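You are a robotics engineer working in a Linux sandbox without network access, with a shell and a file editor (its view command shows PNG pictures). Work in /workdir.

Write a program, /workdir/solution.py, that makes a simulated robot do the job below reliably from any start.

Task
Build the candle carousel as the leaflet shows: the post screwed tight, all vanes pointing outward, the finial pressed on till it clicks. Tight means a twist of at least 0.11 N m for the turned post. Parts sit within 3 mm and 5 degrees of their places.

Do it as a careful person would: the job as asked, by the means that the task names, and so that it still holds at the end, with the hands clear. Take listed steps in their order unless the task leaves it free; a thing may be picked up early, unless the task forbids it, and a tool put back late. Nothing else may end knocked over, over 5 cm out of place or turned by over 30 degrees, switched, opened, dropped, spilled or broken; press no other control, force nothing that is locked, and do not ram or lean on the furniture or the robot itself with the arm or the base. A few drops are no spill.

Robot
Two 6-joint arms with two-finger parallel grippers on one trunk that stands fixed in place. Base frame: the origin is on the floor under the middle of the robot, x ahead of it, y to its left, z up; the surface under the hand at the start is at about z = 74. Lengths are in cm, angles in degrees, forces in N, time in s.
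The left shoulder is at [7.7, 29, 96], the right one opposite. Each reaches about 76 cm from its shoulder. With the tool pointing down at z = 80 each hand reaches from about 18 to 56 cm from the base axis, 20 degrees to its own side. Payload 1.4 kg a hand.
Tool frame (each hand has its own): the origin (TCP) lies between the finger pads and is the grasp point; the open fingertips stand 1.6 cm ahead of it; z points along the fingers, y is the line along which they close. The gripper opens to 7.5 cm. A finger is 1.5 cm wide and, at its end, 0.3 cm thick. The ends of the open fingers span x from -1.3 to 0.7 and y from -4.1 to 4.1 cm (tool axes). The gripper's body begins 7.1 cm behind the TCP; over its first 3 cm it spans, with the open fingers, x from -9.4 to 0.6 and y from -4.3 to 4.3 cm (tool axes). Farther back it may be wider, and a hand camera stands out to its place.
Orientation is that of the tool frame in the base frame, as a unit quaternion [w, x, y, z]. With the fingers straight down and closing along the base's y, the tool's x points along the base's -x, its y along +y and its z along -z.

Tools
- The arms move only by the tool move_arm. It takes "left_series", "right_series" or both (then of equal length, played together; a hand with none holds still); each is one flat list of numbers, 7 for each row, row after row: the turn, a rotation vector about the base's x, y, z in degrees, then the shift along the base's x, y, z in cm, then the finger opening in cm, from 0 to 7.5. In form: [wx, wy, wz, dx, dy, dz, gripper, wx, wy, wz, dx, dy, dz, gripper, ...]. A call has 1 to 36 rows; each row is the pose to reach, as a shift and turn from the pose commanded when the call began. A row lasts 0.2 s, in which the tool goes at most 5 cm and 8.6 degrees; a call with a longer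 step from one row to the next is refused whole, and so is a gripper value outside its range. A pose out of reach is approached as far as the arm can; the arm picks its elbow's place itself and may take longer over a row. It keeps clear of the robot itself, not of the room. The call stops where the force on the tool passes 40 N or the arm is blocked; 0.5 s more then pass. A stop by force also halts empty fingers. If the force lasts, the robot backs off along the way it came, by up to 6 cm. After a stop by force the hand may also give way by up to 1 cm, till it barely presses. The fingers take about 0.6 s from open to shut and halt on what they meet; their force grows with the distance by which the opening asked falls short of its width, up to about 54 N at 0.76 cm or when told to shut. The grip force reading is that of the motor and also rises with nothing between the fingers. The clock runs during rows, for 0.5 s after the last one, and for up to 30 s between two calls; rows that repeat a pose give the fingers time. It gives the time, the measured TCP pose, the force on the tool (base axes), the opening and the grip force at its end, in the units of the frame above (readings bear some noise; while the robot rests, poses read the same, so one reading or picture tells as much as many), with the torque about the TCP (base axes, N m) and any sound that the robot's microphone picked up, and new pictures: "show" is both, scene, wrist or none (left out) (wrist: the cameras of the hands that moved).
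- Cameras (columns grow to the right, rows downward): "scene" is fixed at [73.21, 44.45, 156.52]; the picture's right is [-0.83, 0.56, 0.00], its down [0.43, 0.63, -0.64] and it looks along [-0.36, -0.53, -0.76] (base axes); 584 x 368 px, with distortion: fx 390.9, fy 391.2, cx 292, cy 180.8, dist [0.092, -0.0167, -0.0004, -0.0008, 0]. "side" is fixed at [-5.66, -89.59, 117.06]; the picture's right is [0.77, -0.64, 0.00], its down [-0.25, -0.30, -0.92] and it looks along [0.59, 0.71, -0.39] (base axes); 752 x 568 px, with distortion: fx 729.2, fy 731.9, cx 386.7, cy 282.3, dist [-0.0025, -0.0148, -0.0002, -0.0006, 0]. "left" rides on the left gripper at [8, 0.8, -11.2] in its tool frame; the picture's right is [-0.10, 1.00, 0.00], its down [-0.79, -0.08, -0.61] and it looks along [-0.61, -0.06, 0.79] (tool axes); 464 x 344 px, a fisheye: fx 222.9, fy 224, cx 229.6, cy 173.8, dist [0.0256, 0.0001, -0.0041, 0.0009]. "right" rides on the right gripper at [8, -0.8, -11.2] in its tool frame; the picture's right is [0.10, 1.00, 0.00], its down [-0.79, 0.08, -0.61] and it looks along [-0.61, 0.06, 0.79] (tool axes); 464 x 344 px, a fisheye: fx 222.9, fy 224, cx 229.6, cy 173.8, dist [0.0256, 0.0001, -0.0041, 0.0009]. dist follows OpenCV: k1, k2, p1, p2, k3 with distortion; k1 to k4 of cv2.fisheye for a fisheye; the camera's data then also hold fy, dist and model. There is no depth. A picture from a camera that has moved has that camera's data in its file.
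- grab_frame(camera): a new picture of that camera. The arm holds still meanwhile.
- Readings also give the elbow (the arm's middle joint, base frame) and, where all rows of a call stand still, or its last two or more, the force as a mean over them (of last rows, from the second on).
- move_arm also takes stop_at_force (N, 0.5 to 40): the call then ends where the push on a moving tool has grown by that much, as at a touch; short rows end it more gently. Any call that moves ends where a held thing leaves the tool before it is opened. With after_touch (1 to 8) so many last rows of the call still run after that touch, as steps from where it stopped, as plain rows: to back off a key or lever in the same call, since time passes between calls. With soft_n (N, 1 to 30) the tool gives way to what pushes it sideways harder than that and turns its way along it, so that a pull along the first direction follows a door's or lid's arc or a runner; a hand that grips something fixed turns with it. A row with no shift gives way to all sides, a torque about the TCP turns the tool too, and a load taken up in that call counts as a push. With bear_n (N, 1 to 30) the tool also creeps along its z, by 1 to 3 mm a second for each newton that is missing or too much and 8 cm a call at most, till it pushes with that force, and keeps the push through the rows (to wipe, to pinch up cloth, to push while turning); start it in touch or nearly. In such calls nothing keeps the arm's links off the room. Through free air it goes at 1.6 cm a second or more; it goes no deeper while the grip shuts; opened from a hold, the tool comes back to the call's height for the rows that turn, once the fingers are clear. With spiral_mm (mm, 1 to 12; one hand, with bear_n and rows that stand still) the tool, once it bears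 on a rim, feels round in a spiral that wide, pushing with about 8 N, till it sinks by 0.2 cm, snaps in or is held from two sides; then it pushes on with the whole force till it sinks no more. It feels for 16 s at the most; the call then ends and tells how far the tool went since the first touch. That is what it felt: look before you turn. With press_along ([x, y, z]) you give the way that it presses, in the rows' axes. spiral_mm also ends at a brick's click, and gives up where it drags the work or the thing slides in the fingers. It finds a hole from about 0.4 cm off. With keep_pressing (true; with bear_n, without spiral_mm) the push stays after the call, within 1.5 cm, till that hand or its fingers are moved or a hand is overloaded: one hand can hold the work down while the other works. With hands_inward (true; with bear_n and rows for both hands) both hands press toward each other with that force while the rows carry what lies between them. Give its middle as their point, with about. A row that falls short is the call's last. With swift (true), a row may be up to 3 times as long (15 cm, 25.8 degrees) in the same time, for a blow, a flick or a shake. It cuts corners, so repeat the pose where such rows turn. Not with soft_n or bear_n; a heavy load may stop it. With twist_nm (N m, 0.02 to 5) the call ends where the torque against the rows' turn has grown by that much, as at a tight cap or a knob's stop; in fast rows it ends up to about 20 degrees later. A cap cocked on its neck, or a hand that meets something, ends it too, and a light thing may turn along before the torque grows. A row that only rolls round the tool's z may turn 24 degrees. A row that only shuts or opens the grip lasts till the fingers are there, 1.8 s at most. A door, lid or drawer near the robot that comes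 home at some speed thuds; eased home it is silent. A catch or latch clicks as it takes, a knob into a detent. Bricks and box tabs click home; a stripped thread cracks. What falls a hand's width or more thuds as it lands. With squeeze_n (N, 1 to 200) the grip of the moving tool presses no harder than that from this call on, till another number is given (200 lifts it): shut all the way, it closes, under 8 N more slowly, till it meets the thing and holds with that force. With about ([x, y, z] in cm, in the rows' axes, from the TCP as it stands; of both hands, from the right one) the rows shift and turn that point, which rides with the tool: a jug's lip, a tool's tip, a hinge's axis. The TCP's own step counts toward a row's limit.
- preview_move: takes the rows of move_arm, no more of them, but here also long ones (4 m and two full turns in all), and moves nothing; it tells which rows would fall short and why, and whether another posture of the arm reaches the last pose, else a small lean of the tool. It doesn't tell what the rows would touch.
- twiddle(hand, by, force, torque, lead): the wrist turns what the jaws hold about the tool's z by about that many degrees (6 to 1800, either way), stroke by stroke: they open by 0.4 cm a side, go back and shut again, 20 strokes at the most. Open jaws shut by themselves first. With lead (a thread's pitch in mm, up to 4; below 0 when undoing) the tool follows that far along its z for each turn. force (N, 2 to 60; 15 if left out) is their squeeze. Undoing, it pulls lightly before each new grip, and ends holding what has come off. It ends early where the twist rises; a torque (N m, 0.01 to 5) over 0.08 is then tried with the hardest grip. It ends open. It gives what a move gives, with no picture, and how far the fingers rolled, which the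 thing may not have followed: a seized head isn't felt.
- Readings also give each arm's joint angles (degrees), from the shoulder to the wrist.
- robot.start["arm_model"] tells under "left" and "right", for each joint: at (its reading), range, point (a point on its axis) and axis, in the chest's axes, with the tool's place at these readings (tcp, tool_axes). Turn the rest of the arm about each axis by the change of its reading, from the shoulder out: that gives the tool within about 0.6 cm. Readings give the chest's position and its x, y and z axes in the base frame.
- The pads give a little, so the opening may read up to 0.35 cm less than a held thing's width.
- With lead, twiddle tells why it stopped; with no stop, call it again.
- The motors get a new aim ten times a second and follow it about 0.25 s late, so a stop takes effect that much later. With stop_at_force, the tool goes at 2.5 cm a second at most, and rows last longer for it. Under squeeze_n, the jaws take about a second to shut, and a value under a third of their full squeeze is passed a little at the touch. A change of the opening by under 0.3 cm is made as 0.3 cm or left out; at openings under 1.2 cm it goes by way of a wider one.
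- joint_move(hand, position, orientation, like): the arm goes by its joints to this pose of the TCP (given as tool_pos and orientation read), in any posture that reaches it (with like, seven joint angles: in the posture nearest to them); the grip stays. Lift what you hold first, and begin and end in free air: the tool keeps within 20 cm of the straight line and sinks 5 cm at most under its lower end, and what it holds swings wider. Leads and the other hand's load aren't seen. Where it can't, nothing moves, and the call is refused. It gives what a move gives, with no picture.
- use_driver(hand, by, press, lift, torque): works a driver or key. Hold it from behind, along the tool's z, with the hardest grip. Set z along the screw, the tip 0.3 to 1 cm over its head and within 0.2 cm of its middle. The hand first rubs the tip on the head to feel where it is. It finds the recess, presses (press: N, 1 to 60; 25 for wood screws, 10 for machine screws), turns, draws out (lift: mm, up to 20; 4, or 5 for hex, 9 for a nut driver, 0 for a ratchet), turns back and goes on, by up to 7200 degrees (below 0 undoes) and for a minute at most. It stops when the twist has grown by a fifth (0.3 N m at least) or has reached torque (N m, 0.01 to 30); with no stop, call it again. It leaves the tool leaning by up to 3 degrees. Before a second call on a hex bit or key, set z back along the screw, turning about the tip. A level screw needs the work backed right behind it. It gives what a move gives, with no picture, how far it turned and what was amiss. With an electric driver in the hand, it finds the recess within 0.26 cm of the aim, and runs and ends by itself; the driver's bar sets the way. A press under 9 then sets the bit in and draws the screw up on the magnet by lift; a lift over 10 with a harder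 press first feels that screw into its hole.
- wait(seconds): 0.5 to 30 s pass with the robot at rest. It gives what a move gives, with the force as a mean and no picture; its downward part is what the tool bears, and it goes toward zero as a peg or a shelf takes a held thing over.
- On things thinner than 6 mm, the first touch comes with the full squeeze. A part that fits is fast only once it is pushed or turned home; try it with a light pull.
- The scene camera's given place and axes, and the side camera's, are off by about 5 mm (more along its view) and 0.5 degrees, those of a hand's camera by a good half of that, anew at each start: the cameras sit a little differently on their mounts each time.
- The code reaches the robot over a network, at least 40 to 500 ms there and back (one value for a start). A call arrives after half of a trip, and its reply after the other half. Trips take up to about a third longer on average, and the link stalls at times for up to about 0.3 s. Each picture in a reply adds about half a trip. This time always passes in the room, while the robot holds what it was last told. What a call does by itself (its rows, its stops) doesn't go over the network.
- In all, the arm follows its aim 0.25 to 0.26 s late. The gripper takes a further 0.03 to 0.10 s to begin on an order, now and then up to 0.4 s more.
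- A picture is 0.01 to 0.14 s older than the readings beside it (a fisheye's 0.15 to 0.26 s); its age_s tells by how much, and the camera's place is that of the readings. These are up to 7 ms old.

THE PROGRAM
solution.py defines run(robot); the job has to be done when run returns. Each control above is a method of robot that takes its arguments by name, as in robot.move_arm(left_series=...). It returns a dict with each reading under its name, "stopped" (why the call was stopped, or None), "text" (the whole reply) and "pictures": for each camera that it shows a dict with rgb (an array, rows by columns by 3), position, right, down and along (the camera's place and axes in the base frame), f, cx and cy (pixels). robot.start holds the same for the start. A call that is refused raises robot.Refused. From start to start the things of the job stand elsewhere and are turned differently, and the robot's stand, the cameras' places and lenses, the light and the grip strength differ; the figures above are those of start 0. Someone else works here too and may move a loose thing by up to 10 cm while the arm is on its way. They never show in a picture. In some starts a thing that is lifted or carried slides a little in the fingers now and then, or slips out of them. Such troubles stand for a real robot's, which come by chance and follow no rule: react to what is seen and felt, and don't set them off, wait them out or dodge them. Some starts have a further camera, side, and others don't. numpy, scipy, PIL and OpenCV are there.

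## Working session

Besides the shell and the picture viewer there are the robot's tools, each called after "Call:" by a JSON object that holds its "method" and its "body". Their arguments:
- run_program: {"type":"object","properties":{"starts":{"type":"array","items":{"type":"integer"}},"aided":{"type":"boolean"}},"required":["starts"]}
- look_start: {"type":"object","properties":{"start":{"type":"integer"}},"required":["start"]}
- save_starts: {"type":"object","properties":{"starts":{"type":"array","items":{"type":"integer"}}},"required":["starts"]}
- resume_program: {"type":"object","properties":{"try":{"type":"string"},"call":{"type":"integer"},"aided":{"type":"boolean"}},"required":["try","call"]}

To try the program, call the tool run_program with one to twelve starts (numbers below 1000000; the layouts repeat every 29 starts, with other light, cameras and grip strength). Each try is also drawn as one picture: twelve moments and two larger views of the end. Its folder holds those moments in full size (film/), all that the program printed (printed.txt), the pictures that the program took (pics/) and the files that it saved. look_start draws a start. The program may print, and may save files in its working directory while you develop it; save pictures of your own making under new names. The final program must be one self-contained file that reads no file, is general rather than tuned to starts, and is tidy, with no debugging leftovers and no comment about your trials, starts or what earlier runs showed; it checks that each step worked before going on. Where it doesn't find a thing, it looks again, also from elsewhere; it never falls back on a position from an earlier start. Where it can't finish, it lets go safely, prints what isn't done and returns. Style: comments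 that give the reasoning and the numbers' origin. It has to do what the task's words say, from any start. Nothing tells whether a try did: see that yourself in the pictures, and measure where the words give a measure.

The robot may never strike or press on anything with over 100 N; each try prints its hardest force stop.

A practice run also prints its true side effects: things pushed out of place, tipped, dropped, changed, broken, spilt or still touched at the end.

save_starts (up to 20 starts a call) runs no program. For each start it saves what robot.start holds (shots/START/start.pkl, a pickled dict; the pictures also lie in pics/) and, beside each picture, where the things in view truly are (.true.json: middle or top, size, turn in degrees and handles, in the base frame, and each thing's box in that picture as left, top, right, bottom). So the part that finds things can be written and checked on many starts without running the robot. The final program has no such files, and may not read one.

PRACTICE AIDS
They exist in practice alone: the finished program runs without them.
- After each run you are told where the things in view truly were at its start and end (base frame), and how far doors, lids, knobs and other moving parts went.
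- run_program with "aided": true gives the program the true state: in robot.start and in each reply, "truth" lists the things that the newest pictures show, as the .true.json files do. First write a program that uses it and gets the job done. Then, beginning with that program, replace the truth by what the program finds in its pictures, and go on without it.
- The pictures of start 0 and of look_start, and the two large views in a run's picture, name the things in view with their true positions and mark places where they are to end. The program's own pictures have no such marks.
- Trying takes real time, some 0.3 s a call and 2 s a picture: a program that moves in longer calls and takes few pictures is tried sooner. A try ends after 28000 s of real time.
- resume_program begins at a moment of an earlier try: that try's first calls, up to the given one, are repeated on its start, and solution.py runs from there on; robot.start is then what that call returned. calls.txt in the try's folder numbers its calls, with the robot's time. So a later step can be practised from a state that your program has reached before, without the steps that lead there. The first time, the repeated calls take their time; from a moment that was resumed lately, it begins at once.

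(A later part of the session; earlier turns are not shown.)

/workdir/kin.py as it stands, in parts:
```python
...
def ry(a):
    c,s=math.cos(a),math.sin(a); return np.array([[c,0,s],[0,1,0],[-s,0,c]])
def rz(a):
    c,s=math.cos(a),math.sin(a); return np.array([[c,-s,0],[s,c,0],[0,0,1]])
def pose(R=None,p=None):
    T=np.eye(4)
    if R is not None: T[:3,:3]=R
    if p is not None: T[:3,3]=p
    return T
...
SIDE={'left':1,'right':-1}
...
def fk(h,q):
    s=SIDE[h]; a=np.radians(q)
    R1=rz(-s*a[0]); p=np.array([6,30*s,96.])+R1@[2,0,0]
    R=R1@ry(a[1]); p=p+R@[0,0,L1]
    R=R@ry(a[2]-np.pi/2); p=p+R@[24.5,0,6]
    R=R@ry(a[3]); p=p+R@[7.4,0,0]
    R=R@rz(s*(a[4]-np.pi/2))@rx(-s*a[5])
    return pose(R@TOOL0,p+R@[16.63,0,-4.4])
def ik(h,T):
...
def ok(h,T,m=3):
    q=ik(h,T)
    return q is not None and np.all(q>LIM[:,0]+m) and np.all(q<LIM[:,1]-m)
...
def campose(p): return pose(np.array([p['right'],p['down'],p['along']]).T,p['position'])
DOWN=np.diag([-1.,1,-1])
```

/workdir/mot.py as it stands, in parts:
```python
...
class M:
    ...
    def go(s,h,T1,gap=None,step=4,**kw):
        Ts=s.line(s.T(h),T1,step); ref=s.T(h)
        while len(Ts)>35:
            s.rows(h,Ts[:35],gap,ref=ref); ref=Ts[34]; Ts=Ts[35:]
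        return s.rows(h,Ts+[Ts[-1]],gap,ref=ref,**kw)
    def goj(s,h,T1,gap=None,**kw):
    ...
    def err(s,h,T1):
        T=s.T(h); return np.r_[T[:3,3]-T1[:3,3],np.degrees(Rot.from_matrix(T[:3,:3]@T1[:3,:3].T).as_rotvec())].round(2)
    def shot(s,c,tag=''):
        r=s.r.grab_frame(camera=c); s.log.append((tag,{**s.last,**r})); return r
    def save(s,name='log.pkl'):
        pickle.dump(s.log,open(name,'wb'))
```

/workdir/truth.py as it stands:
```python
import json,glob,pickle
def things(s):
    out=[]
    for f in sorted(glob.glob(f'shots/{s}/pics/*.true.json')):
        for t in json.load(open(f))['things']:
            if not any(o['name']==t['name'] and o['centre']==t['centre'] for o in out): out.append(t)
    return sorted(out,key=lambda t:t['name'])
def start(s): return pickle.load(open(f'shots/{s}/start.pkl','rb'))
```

Call:
{"method": "run_program", "body": {"starts": [0], "aided": true}}

```text
start 0: the program ran to its end; ended at 24 s after 21 calls; force stops 0; side effects: none; picture: runs/004_start0/film.png
truly, at the start (base frame, cm): round carousel base middle [52.4, -12.8, 75.5], turned -4.0 degrees; brass candle socket middle [62.7, 5.5, 75.6], turned 167.0 degrees; small red taper middle [45.4, 28.8, 78.0], turned -90.0 degrees; brass candle socket middle [30.1, -2.5, 75.6], turned 57.0 degrees; small red taper middle [45.4, 21.6, 78.0], turned -90.0 degrees; brass candle socket middle [40.7, 13.4, 75.6], turned -101.0 degrees; small red taper middle [45.4, 14.4, 78.0], turned -90.0 degrees; brass candle socket middle [30.1, -10.2, 75.6], turned 79.0 degrees; small red taper middle [45.4, 7.2, 78.0], turned -90.0 degrees; vane hub middle [53.3, -29.1, 76.4], turned -92.0 degrees; wooden vane middle [34.6, -17.0, 75.3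], turned 81.0 degrees; wooden vane middle [33.6, -53.1, 75.8], turned -33.0 degrees; wooden vane middle [45.7, -45.8, 75.3], turned 100.0 degrees; wooden vane middle [29.6, -32.0, 75.3], turned -76.0 degrees; wooden vane middle [58.4, -42.2, 75.3], turned -62.0 degrees; wooden vane middle [54.3, -58.1, 75.3], turned 164.0 degrees
truly, at the end (base frame, cm): round carousel base middle [52.4, -12.8, 75.5], turned -4.0 degrees; brass candle socket middle [62.7, 5.5, 75.6], turned 167.0 degrees; small red taper middle [45.4, 28.8, 78.0], turned -90.0 degrees; brass candle socket middle [30.1, -2.5, 75.6], turned 57.0 degrees; small red taper middle [45.4, 21.6, 78.0], turned -90.0 degrees; brass candle socket middle [40.7, 13.4, 75.6], turned -101.0 degrees; small red taper middle [45.4, 14.4, 78.0], turned -90.0 degrees; brass candle socket middle [30.1, -10.2, 75.6], turned 79.0 degrees; small red taper middle [45.4, 7.2, 78.0], turned -90.0 degrees; vane hub middle [53.3, -29.1, 76.4], turned -92.0 degrees; wooden vane middle [34.6, -17.0, 75.3], turned 81.0 degrees; wooden vane middle [33.6, -53.1, 75.8], turned -33.0 degrees; wooden vane middle [45.7, -45.8, 75.3], turned 100.0 degrees; wooden vane middle [29.6, -32.0, 75.3], turned -76.0 degrees; wooden vane middle [58.4, -42.2, 75.3], turned -62.0 degrees; wooden vane middle [54.3, -58.1, 75.3], turned 164.0 degrees
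tre': [30.1, -2.5, 75.6], 'size': [3.8, 3.8, 3.3], 'yaw': 57.0, 'tilt': 0, 'foot_top_z': [74.0, 77.3]}, {'name': 'small red taper', 'centre': [45.4, 21.6, 78.0], 'size': [1.4, 1.4, 6.8], 'yaw': -90.0, 'tilt': 0, 'foot_top_z': [74.6, 81.4]}, {'name': 'brass candle socket', 'centre': [40.7, 13.4, 75.6], 'size': [3.8, 3.8, 3.3], 'yaw': -101.0, 'tilt': 0, 'foot_top_z': [74.0, 77.3]}, {'name': 'small red taper', 'centre': [45.4, 14.4, 78.0], 'size': [1.4, 1.4, 6.8], 'yaw': -90.0, 'tilt': 0, 'foot_top_z': [74.6, 81.4]}, {'name': 'brass candle socket', 'centre': [30.1, -10.2, 75.6], 'size': [3.8, 3.8, 3.3], 'yaw': 79.0, 'tilt': 0, 'foot_top_z': [74.0, 77.3]}, {'name': 'small red taper', 'centre': [45.4, 7.2, 78.0], 'size': [1.4, 1.4, 6.8], 'yaw': -90.0, 'tilt': 0, 'foot_top_z': [74.6, 81.4]}, {'name': 'vane hub', 'centre': [53.3, -29.1, 76.4], 'size': [8.5, 8.5, 4.8], 'yaw': -92.0, 'tilt': 0, 'foot_top_z': [74.0, 78.8]}, {'name': 'wooden vane', 'centre': [34.6, -17.0, 75.3], 'size': [9.0, 3.7, 3.4], 'yaw': 81.0, 'tilt': 82, 'foot_top_z': [72.6, 77.9]}, {'name': 'wooden vane', 'centre': [33.6, -53.1, 75.8], 'size': [9.0, 3.7, 3.4], 'yaw': -33.0, 'tilt': 29, 'foot_top_z': [73.3, 78.3]}, {'name': 'wooden vane', 'centre': [45.7, -45.8, 75.3], 'size': [9.0, 3.7, 3.4], 'yaw': 100.0, 'tilt': 82, 'foot_top_z': [72.6, 77.9]}, {'name': 'wooden vane', 'centre': [29.6, -32.0, 75.3], 'size': [9.0, 3.7, 3.4], 'yaw': -76.0, 'tilt': 82, 'foot_top_z': [72.6, 77.9]}, {'name': 'wooden vane', 'centre': [58.4, -42.2, 75.3], 'size': [9.0, 3.7, 3.4], 'yaw': -62.0, 'tilt': 82, 'foot_top_z': [72.6, 77.9]}, {'name': 'wooden vane', 'centre': [54.3, -58.1, 75.3], 'size': [9.0, 3.7, 3.4], 'yaw': 164.0, 'tilt': 82, 'foot_top_z': [72.6, 77.9]}]}
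vane 6.7 None [-0.18  0.81 -1.09  2.92  1.97  1.32] [ 0.09  0.15  0.1   0.01 -0.17  0.15] [7.1, -4.2, -0.5] 0.77 0.63 0.85
vane 10.2 None [-0.03 -0.25 -0.08 -0.24 -0.17 -1.51] [-0.21 -0.15 -0.15 -0.19 -0.07 -0.02] [7.9, -3.3, -2.1] 0.89 0.46 0.51
hub 13.6 None [ 0.85  0.2   1.78  1.44 -3.85  1.94] [-0.07  0.08 -0.24  0.1   0.45 -0.16] [-10.4, -0.8, 0.1] 0.82 0.62 0.49
base 16.8 None [-0.21 -0.04 -0.14 -1.17  0.36 -0.22] [-0.2   0.01 -0.13 -0.82  0.37 -0.24] [-6.1, -1.1, 0.8] 0.8 0.47 0.52
post 21.1 None [-0.1   0.1   0.35 -1.85 -0.69  1.31] [ 0.18  0.06  0.1   0.12 -0.22  0.17] [-11.2, 9.9, -1.3] 1.21 0.67 0.51
socket 24.1 None [ 8.43  3.86  2.07  1.93 -7.18 -9.96] [ 8.21  3.81  2.02  1.89 -6.89 -9.13] [-2.5, 2.0, 1.5] 0.78 0.4 0.55
14.056859254837036
```

```bash
cd /workdir; ls -R runs/004_start0 | head -50; cut -c1-900 runs/004_start0/printed.txt | head -5; cat runs/004_start0/calls.txt | cut -c1-200| head -30; python3 -c "
import pickle,cv2,numpy as np
L=pickle.load(open('runs/004_start0/log.pkl','rb'))
ims=[list(r['pictures'].values())[0]['rgb'][...,::-1] for t,r in L if t]
print([ (k,v) for k,v in L[1][1].items() if k not in ('truth','pictures')])
g=[cv2.resize(i,None,fx=1.4,fy=1.4,interpolation=cv2.INTER_CUBIC) for i in ims]
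while len(g)<9: g.append(g[0]*0)
cv2.imwrite('v/a.png',np.vstack([np.hstack(g[j:j+3]) for j in (0,3,6)]))
"
```

```text
runs/004_start0:
calls.txt
film
film.png
log.pkl
pics
printed.txt
solution.py

runs/004_start0/film:
00_0s.png
01_0s.png
02_6s.png
03_6s.png
04_6s.png
05_12s.png
06_12s.png
07_20s.png
08_20s.png
09_20s.png
10_24s.png
11_24s.png

runs/004_start0/pics:
000_left.json
000_left.png
000_right.json
000_right.png
000_scene.json
000_scene.png
000_side.json
000_side.png
003_right.json
003_right.png
007_right.json
007_right.png
010_right.json
010_right.png
014_right.json
014_right.png
017_right.json
017_right.png
021_left.json
021_left.png
024_left.json
024_left.png
/workdir/runs/004_start0 ['.link', 'solution.py', 'printed.txt', 'pics'] ['Refused', 'start']
vane 3.6 None [-0.15 -0.5   0.39 -1.52 -0.33 -0.46] [ 0.05 -0.19  0.11  0.3  -0.28 -0.19] [-9.2, 3.8, 0.1] 1.01 0.46 0.61
{'stopped': None, 'text': 'taken', 'taken': '', 'truth': [{'name': 'round carousel base', 'centre': [52.4, -12.8, 75.5], 'size': [19.1, 19.1, 3.1], 'yaw': -4.0, 'tilt': 0, 'foot_top_z': [74.0, 77.1]}, {'name': 'brass candle socket', 'centre': [62.7, 5.5, 75.6], 'size': [3.8, 3.8, 3.3], 'yaw': 167.0, 'tilt': 0, 'foot_top_z': [74.0, 77.3]}, {'name': 'small red taper', 'centre': [45.4, 28.8, 78.0], 'size': [1.4, 1.4, 6.8], 'yaw': -90.0, 'tilt': 0, 'foot_top_z': [74.6, 81.4]}, {'name': 'brass candle socket', 'centre': [30.1, -2.5, 75.6], 'size': [3.8, 3.8, 3.3], 'yaw': 57.0, 'tilt': 0, 'foot_top_z': [74.0, 77.3]}, {'name': 'small red taper', 'centre': [45.4, 21.6, 78.0], 'size': [1.4, 1.4, 6.8], 'yaw': -90.0, 'tilt': 0, 'foot_top_z': [74.6, 81.4]}, {'name': 'brass candle socket', 'centre': [40.7, 13.4, 75.6], 'size': [3.8, 3.8, 3.3], 'yaw': -101.0, 'tilt': 0, 'foot_top_z': [74.0, 77.3]}, {'n
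{'stopped': None, 'text': "time: 3.6\nleft_tool_pos: [31.28, 12.6, 95.81]\nleft_orientation: [0.008, 0.003, 1.0, 0.002]\nleft_ft_force: [-0.5, -0.2, -0.4]\nleft_moment: [0.02, 0.0, -0.02]\nleft_finger_gap: 7.5\nleft_grasp_force: 0.1\nleft_joint angles: [30.7, 15.3, 0.0, 92.0, 72.1, 90.6, 30.4]\nleft_elbow: [13.7, 25.39, 121.5]\nright_tool_pos: [41.15, -45.49, 84.4]\nright_orientation: [-0.118, 0.213, 0.967, 0.076]\nright_ft_force: [-9.2, 3.8, 0.1]\nright_moment: [-0.13, -0.04, -0.04]\nright_finger_gap: 7.5\nright_grasp_force: 0.1\nright_joint angles: [-25.9, 56.6, 0.0, 56.6, 82.0, 84.8, -1.7]\nright_elbow: [27.58, -40.51, 110.51]\nright joints allow a turn about the tool's z of: [120.0, -120.0]\nchest position: [-0.03, 0.01, 96.01]\nchest axes: [[1.0, 0.0, 0.0], [0.0, 1.0, 0.0], [0.0, 0.0, 1.0]]", 'time': 3.6, 'left_tool_pos': [31.28, 12.6, 95.81], 'left_orientation': [0.008, 0.003, 1.0,
vane 6.7 None [-0.18  0.81 -1.09  2.92  1.97  1.32] [ 0.09  0.15  0.1   0.01 -0.17  0.15] [7.1, -4.2, -0.5] 0.77 0.63 0.85
1 2.5 s move_arm
2 3.6 s move_arm
3 3.8 s grab_frame
4 5.6 s move_arm
5 6.7 s move_arm
6 6.9 s grab_frame
7 9.1 s move_arm
8 10.2 s move_arm
9 10.4 s grab_frame
10 12.5 s move_arm
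11 13.6 s move_arm
12 13.8 s grab_frame
13 15.7 s move_arm
14 16.8 s move_arm
15 17.0 s grab_frame
16 19.9 s move_arm
17 21.1 s move_arm
18 21.4 s grab_frame
19 23.2 s move_arm
20 24.1 s move_arm
21 24.3 s grab_frame
[('stopped', None), ('text', "time: 3.6\nleft_tool_pos: [31.28, 12.6, 95.81]\nleft_orientation: [0.008, 0.003, 1.0, 0.002]\nleft_ft_force: [-0.5, -0.2, -0.4]\nleft_moment: [0.02, 0.0, -0.02]\nleft_finger_gap: 7.5\nleft_grasp_force: 0.1\nleft_joint angles: [30.7, 15.3, 0.0, 92.0, 72.1, 90.6, 30.4]\nleft_elbow: [13.7, 25.39, 121.5]\nright_tool_pos: [41.15, -45.49, 84.4]\nright_orientation: [-0.118, 0.213, 0.967, 0.076]\nright_ft_force: [-9.2, 3.8, 0.1]\nright_moment: [-0.13, -0.04, -0.04]\nright_finger_gap: 7.5\nright_grasp_force: 0.1\nright_joint angles: [-25.9, 56.6, 0.0, 56.6, 82.0, 84.8, -1.7]\nright_elbow: [27.58, -40.51, 110.51]\nright joints allow a turn about the tool's z of: [120.0, -120.0]\nchest position: [-0.03, 0.01, 96.01]\nchest axes: [[1.0, 0.0, 0.0], [0.0, 1.0, 0.0], [0.0, 0.0, 1.0]]"), ('time', 3.6), ('left_tool_pos', [31.28, 12.6, 95.81]), ('left_orientation', [0.008, 0.003, 1.0, 0.002]), ('left_ft_force', [-0.5, -0.2, -0.4]), ('left_moment', [0.02, 0.0, -0.02]), ('left_finger_gap', 7.5), ('left_grasp_force', 0.1), ('left_joint angles', [30.7, 15.3, 0.0, 92.0, 72.1, 90.6, 30.4]), ('left_elbow', [13.7, 25.39, 121.5]), ('right_tool_pos', [41.15, -45.49, 84.4]), ('right_orientation', [-0.118, 0.213, 0.967, 0.076]), ('right_ft_force', [-9.2, 3.8, 0.1]), ('right_moment', [-0.13, -0.04, -0.04]), ('right_finger_gap', 7.5), ('right_grasp_force', 0.1), ('right_joint angles', [-25.9, 56.6, 0.0, 56.6, 82.0, 84.8, -1.7]), ('right_elbow', [27.58, -40.51, 110.51]), ("right joints allow a turn about the tool's z of", [120.0, -120.0]), ('chest position', [-0.03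, 0.01, 96.01]), ('chest axes', [[1.0, 0.0, 0.0], [0.0, 1.0, 0.0], [0.0, 0.0, 1.0]])]
```

View /workdir/v/a.png

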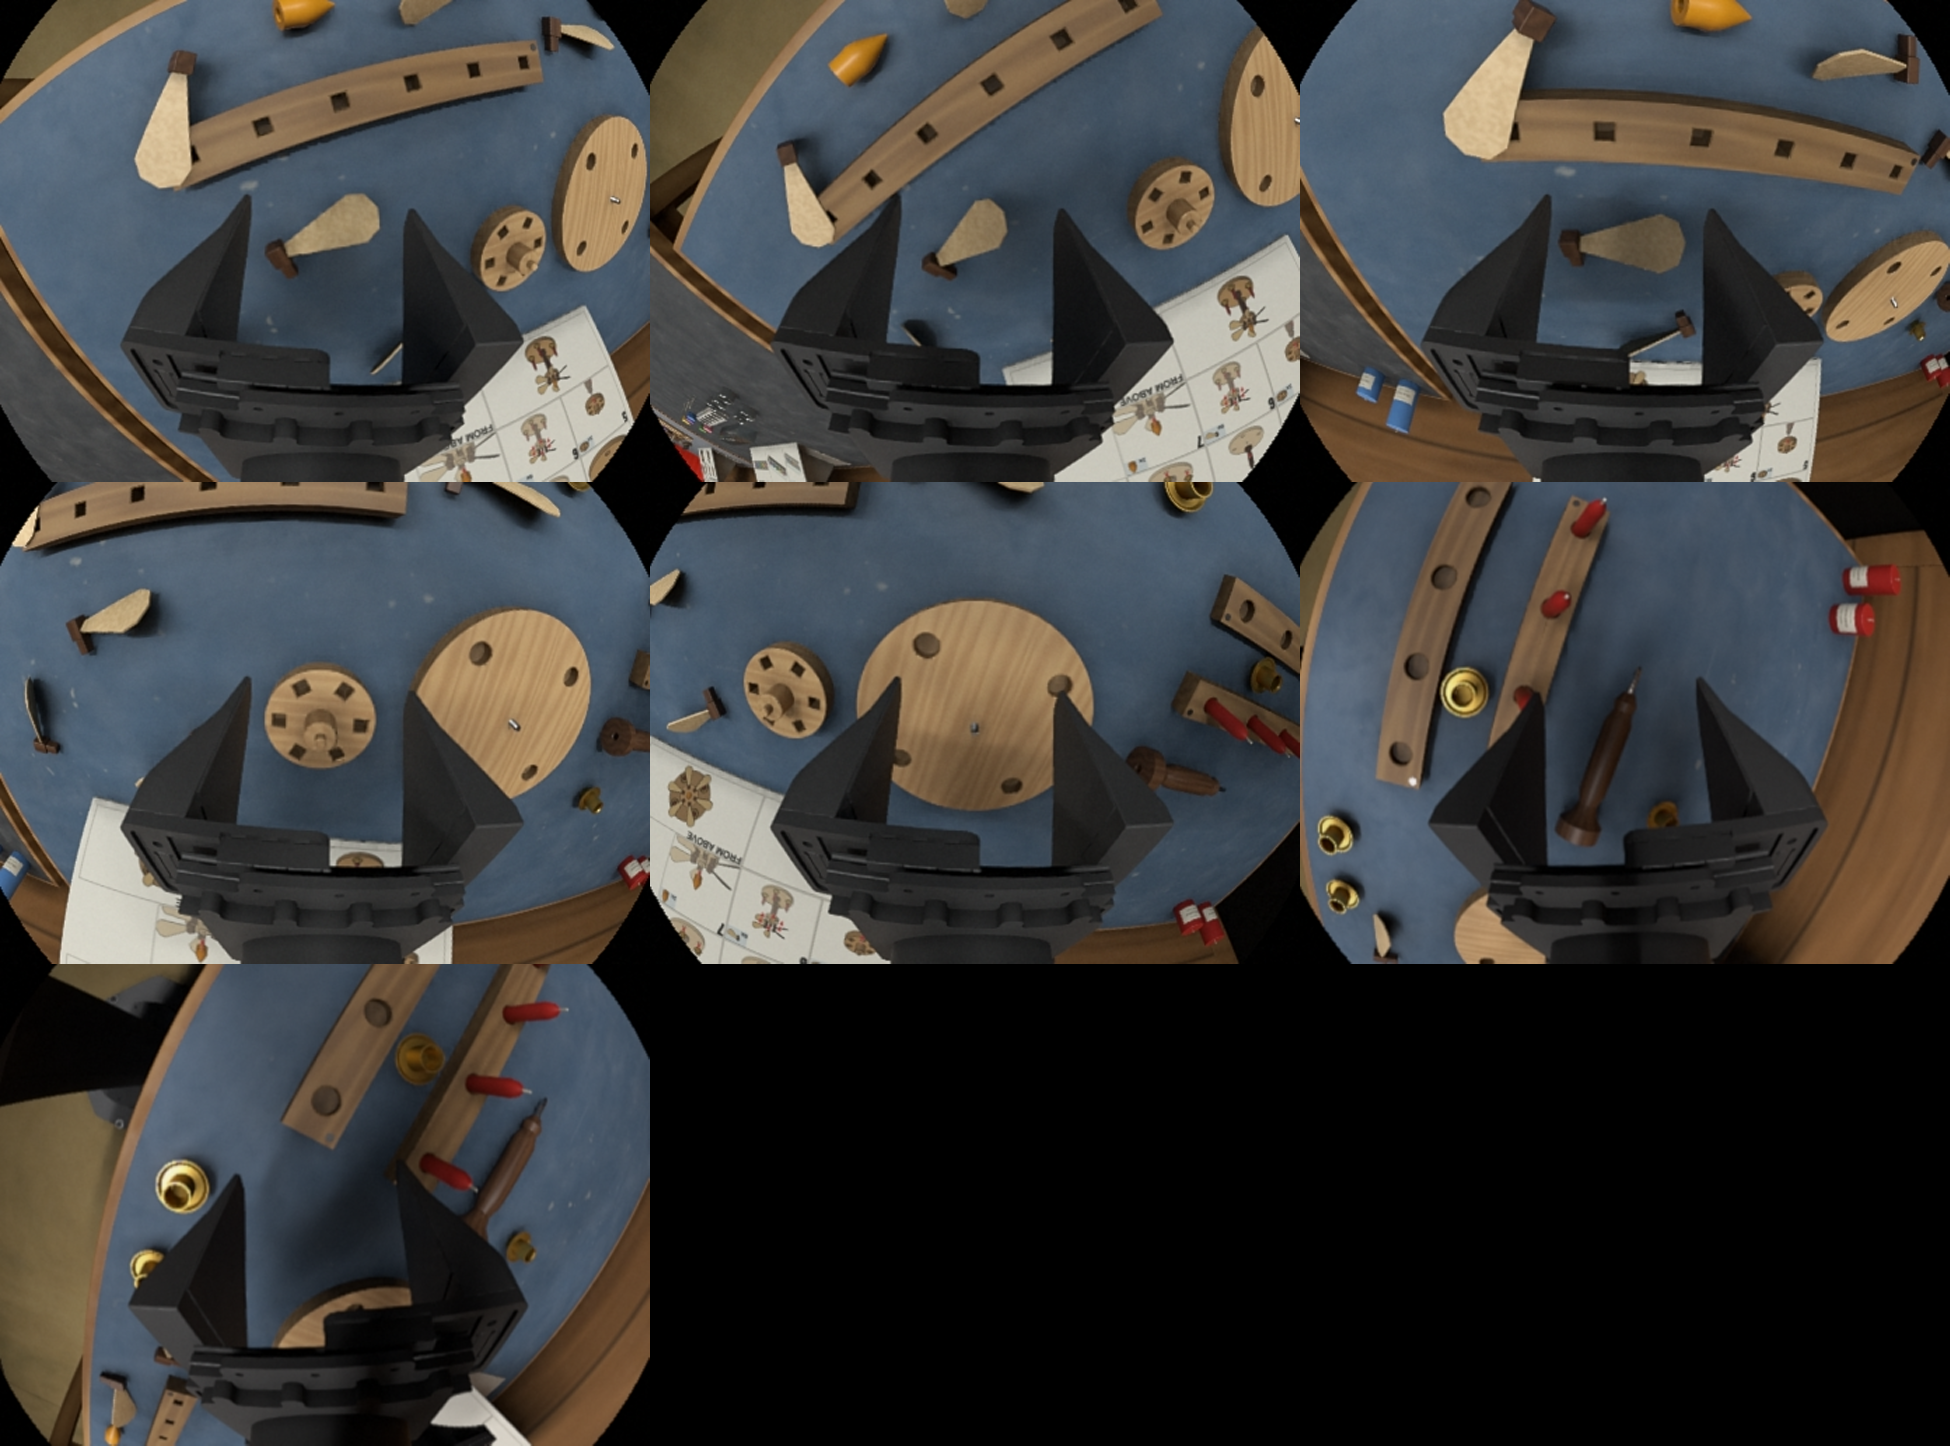

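```bash
cd /workdir
python3 -c "
import pickle,cv2,numpy as np
L=pickle.load(open('runs/004_start0/log.pkl','rb'))
ims=[list(r['pictures'].values())[0]['rgb'][...,::-1] for t,r in L if t]
s=cv2.imread('shots/0/pics/000_side.png'); s2=cv2.imread('shots/23/pics/000_side.png')
def c(im,x,y,w):
    im=cv2.copyMakeBorder(im,200,200,200,200,cv2.BORDER_CONSTANT)
    g=cv2.resize(im[200+y-w:200+y+w,200+x-w:200+x+w],(480,480),interpolation=cv2.INTER_CUBIC)
    return (255*(g/255.)**0.7).astype(np.uint8)
g=[c(ims[0],125,85,60),c(ims[2],230,175,60),c(ims[2],400,45,50),c(ims[3],228,168,48),c(ims[5],215,190,70),c(ims[6],130,160,30),c(s,188,315,35),c(s,457,475,60),c(s,352,446,25),c(s,434,325,40),c(ims[6],355,90,40),c(ims[1],150,42,30)]
cv2.imwrite('v/a.png',np.vstack([np.hstack(g[j:j+4]) for j in (0,4,8)]))
"
```

```text
(no output)
```

View /workdir/v/a.png

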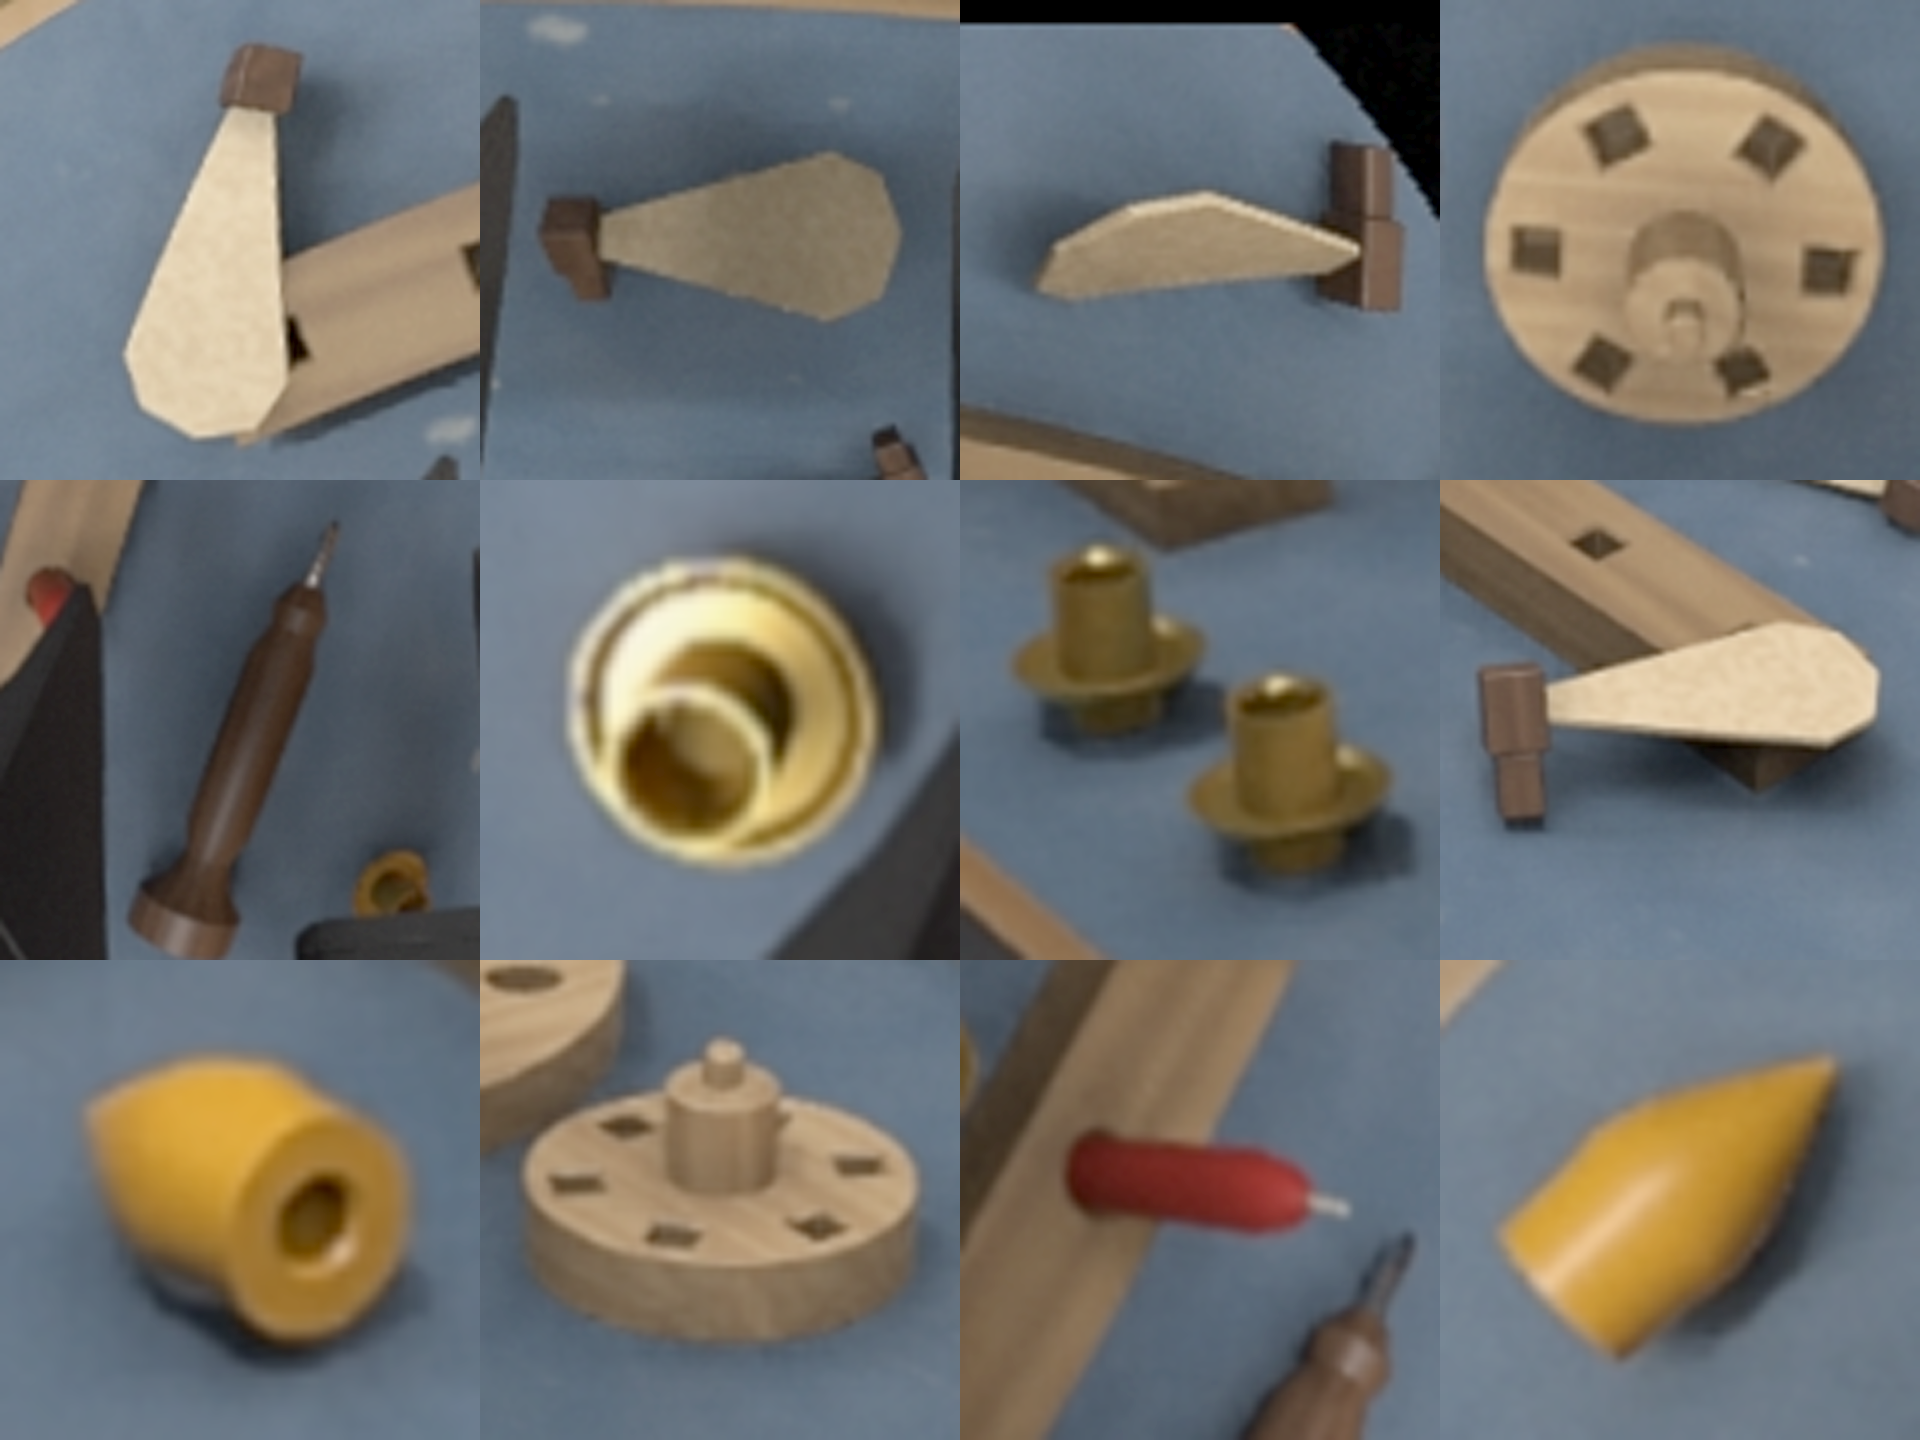

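```bash
cd /workdir; cat > solution.py <<'E'
import sys,os,time
sys.path.insert(0,'/workdir')
from mot import *
def run(robot):
    m=M(robot); t0=time.time(); rng=np.random.default_rng(1)
    m.log.append(('start',robot.start))
    tr={t['name']:t for t in robot.start['truth']}
    x0=tr['small red taper']['centre'][0]
    park={h:pose(DOWN,[22,45*SIDE[h],97]) for h in SIDE}
    for h in SIDE: m.goj(h,park[h])
    m.shot('side','park'); m.shot('scene','park')
    for h in ('right','left'):
        s=SIDE[h]; n=0
        while n<36:
            p=np.array([rng.uniform(x0-17,x0+8),s*rng.uniform(-12,52),rng.uniform(85,97) if (h=='left' or n%2) else rng.uniform(81,84)])
            if p[2]<85 and p[1]>-5: continue
            az=rng.uniform(0,2*np.pi); tilt=np.radians(rng.uniform(0,45)); yaw=np.radians(rng.uniform(-120,120))
            R=rz(az)@ry(tilt)@rz(-az)@rz(yaw)@DOWN
            T=pose(R,p)
            if not ok(h,T,6): continue
            pts=np.array([[-9.4,6,-7,1],[-9.4,-6,-7,1],[10,0,-11,1],[0,0,1.6,1],[-9,0,-20,1]])@T.T
            if pts[:,0].max()>x0+17 or pts[:,0].min()<24 or (pts[[0,1,2],2].min()<86): continue
            C=T@m.camT[h]
            if C[2,2]>-0.45: continue
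            q0=ik(h,m.T(h)); q1=ik(h,T)
            if np.abs(q1-q0).max()>110: continue
            mid=[fk(h,q0+(q1-q0)*k) for k in np.linspace(0,1,9)]
            if min(t[2,3] for t in mid)<81 or max(t[0,3] for t in mid)>x0+12: continue
            if any(t[2,3]<84.5 and t[1,3]>-3 for t in mid): continue
            r=m.goj(h,T); r=m.go(h,T)
            if r['stopped'] or np.abs(m.err(h,T)).max()>2: print(n,r['stopped'],m.err(h,T))
            m.shot(h,'v'); n+=1
            if n%4==0: m.shot('side','g')
        m.go(h,pose(m.T(h)[:3,:3],m.T(h)[:3,3]+[0,0,3]))
        m.goj(h,park[h])
    m.save(); print(time.time()-t0)
E
```

```text
(no output)
```

Call:
{"method": "run_program", "body": {"starts": [0,23], "aided": true}}

```text
start 0: the program ran to its end; ended at 325 s after 244 calls; force stops 0; side effects: none; picture: runs/005_start0/film.png
truly, at the start (base frame, cm): round carousel base middle [52.4, -12.8, 75.5], turned -4.0 degrees; brass candle socket middle [62.7, 5.5, 75.6], turned 167.0 degrees; small red taper middle [45.4, 28.8, 78.0], turned -90.0 degrees; brass candle socket middle [30.1, -2.5, 75.6], turned 57.0 degrees; small red taper middle [45.4, 21.6, 78.0], turned -90.0 degrees; brass candle socket middle [40.7, 13.4, 75.6], turned -101.0 degrees; small red taper middle [45.4, 14.4, 78.0], turned -90.0 degrees; brass candle socket middle [30.1, -10.2, 75.6], turned 79.0 degrees; small red taper middle [45.4, 7.2, 78.0], turned -90.0 degrees; vane hub middle [53.3, -29.1, 76.4], turned -92.0 degrees; wooden vane middle [34.6, -17.0, 75.3], turned 81.0 degrees; wooden vane middle [33.6, -53.1, 75.8], turned -33.0 degrees; wooden vane middle [45.7, -45.8, 75.3], turned 100.0 degrees; wooden vane middle [29.6, -32.0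, 75.3], turned -76.0 degrees; wooden vane middle [58.4, -42.2, 75.3], turned -62.0 degrees; wooden vane middle [54.3, -58.1, 75.3], turned 164.0 degrees
truly, at the end (base frame, cm): round carousel base middle [52.4, -12.8, 75.5], turned -4.0 degrees; brass candle socket middle [62.7, 5.5, 75.6], turned 167.0 degrees; small red taper middle [45.4, 28.8, 78.0], turned -90.0 degrees; brass candle socket middle [30.1, -2.5, 75.6], turned 57.0 degrees; small red taper middle [45.4, 21.6, 78.0], turned -90.0 degrees; brass candle socket middle [40.7, 13.4, 75.6], turned -101.0 degrees; small red taper middle [45.4, 14.4, 78.0], turned -90.0 degrees; brass candle socket middle [30.1, -10.2, 75.6], turned 79.0 degrees; small red taper middle [45.4, 7.2, 78.0], turned -90.0 degrees; vane hub middle [53.3, -29.1, 76.4], turned -92.0 degrees; wooden vane middle [34.6, -17.0, 75.3], turned 81.0 degrees; wooden vane middle [33.6, -53.1, 75.8], turned -33.0 degrees; wooden vane middle [45.7, -45.8, 75.3], turned 100.0 degrees; wooden vane middle [29.6, -32.0, 75.3], turned -76.0 degrees; wooden vane middle [58.4, -42.2, 75.3], turned -62.0 degrees; wooden vane middle [54.3, -58.1, 75.3], turned 164.0 degrees
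0 stopped in row 2 (left hand): the arm was blocked; the commanded pose is now the measured one [-1.68 -2.5   1.72 -3.47  3.51 -1.2 ]
11 None [-0.78  0.51  0.06  0.54  2.01 -0.12]
268.52429938316345

start 23: the simulator could not run this start; take another
```

```bash
cd /workdir; ls runs
cat > vis0.py <<'E'
from kin import *
import cv2
class View:
    def __init__(s,pic):
        s.rgb=np.ascontiguousarray(pic['rgb']); s.T=campose(pic)
        U,_,Vt=np.linalg.svd(s.T[:3,:3]); s.T[:3,:3]=U@Vt
        s.f=np.array([pic['f'],pic.get('fy',pic['f'])]); s.c=np.array([pic['cx'],pic['cy']])
        s.k=np.array(pic['dist'],float); s.fish=pic['model']=='fisheye'
        s.h,s.w=s.rgb.shape[:2]; s.img=s.rgb.astype(np.float32)
    def project(s,X):
        if s.fish:
            r=np.hypot(X[...,0],X[...,1])+1e-9; t=np.arctan2(r,X[...,2]); t2=np.minimum(t*t,2.5); k=s.k
            return X[...,:2]*(t*(1+t2*(k[0]+t2*(k[1]+t2*(k[2]+t2*k[3]))))/r)[...,None]*s.f+s.c
        u=X[...,:2]/np.maximum(X[...,2:],1e-3); x,y=u[...,0],u[...,1]; r2=np.minimum(x*x+y*y,2); k=s.k
        g=1+r2*(k[0]+r2*(k[1]+r2*k[4]))
        return np.stack([x*g+2*k[2]*x*y+k[3]*(r2+2*x*x),y*g+k[2]*(r2+2*y*y)+2*k[3]*x*y],-1)*s.f+s.c
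    def rays(s,uv):
        d=(np.asarray(uv,float)-s.c)/s.f; k=s.k
        if s.fish:
            r=np.hypot(d[...,0],d[...,1])+1e-9; t=r.copy()
            for _ in range(5): t2=t*t; t=r/(1+t2*(k[0]+t2*(k[1]+t2*(k[2]+t2*k[3]))))
            return np.concatenate([d*(np.sin(t)/r)[...,None],np.cos(t)[...,None]],-1)
        X=np.concatenate([d,np.ones(d.shape[:-1]+(1,))],-1)
        for _ in range(6): X[...,:2]+=d-(s.project(X)-s.c)/s.f
        return X/np.linalg.norm(X,axis=-1,keepdims=True)
    def pix(s,P,T=None):
        T=s.T if T is None else T
        return s.project((P-T[:3,3])@T[:3,:3])
    def onplane(s,uv,z,T=None):
        T=s.T if T is None else T
        d=s.rays(uv)@T[:3,:3].T
        return T[:3,3]+d*((z-T[2,3])/d[...,2])[...,None]
def ortho(v,z,x0,x1,y0,y1,res=0.1,T=None):
    X,Y=np.meshgrid(np.arange(x1,x0,-res),np.arange(y1,y0,-res),indexing='ij')
    uv=v.pix(np.stack([X,Y,X*0+z],-1),T).astype(np.float32)
    return cv2.remap(v.rgb,uv[...,0],uv[...,1],cv2.INTER_CUBIC)
E
python3 -c "
from vis0 import *
from truth import *
import pickle
d=start(0); v=View(d['pictures']['side']); w=View(d['pictures']['scene'])
np.set_printoptions(precision=2,suppress=True)
def z(p): return np.array(p)/2.5+[100,180]
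print('vane rack holes',v.onplane(z([[535,429],[600,472],[673,519],[752,570],[840,627]]),76))
print('vane rack corners',v.onplane(z([[481,428],[543,403]]),76), v.onplane(z([[482,462],[945,783]]),74))
print('sock rack',v.onplane(z([[73,138],[116,167],[163,198],[214,231],[33,134],[87,123],[265,237],[208,249]]),75.4),v.onplane(z([[208,273],[266,259]]),74))
print('taper rack',v.onplane(z([[345,189],[159,98],[394,193],[346,204]]),76.2),v.onplane(z([[346,235],[395,222]]),74))
print('base',v.onplane(z([[507,253],[653,215],[752,270],[600,313],[628,261]]),75.8))
print('hub',v.onplane(z([[795,331],[774,356],[815,377],[876,373],[892,348]]),75.8))
a=ortho(w,74,15,100,-90,70,0.12); b=ortho(v,74,15,100,-90,70,0.12)
cv2.imwrite('v/a.png',np.vstack([a,b])[...,::-1])
"
```

```text
003_start12
004_start0
005_start0
005_start23
vane rack holes [[ 36.79 -24.88  76.  ]
 [ 36.73 -30.18  76.  ]
 [ 36.73 -35.53  76.  ]
 [ 36.72 -40.8   76.  ]
 [ 36.71 -46.12  76.  ]]
vane rack corners [[ 34.87 -23.15  76.  ]
 [ 38.61 -22.9   76.  ]] [[ 34.99 -22.87  74.  ]
 [ 34.94 -53.62  74.  ]]
sock rack [[36.88 32.27 75.4 ]
 [36.8  24.63 75.4 ]
 [36.77 17.11 75.4 ]
 [36.78  9.76 75.4 ]
 [35.04 34.91 75.4 ]
 [38.92 34.84 75.4 ]
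 [38.74  6.88 75.4 ]
 [35.24  7.31 75.4 ]] [[34.96  7.07 74.  ]
 [38.63  6.83 74.  ]]
taper rack [[45.55  9.18 76.2 ]
 [44.38 34.65 76.2 ]
 [47.58  6.57 76.2 ]
 [44.29  6.79 76.2 ]] [[44.31  7.17 74.  ]
 [47.81  7.13 74.  ]]
base [[ 48.12  -5.43  75.8 ]
 [ 58.48  -6.09  75.8 ]
 [ 57.57 -16.56  75.8 ]
 [ 47.3  -15.78  75.8 ]
 [ 52.87 -10.94  75.8 ]]
hub [[ 53.95 -24.3   75.8 ]
 [ 51.07 -25.87  75.8 ]
 [ 51.06 -29.02  75.8 ]
 [ 53.75 -30.67  75.8 ]
 [ 56.45 -29.1   75.8 ]]
```

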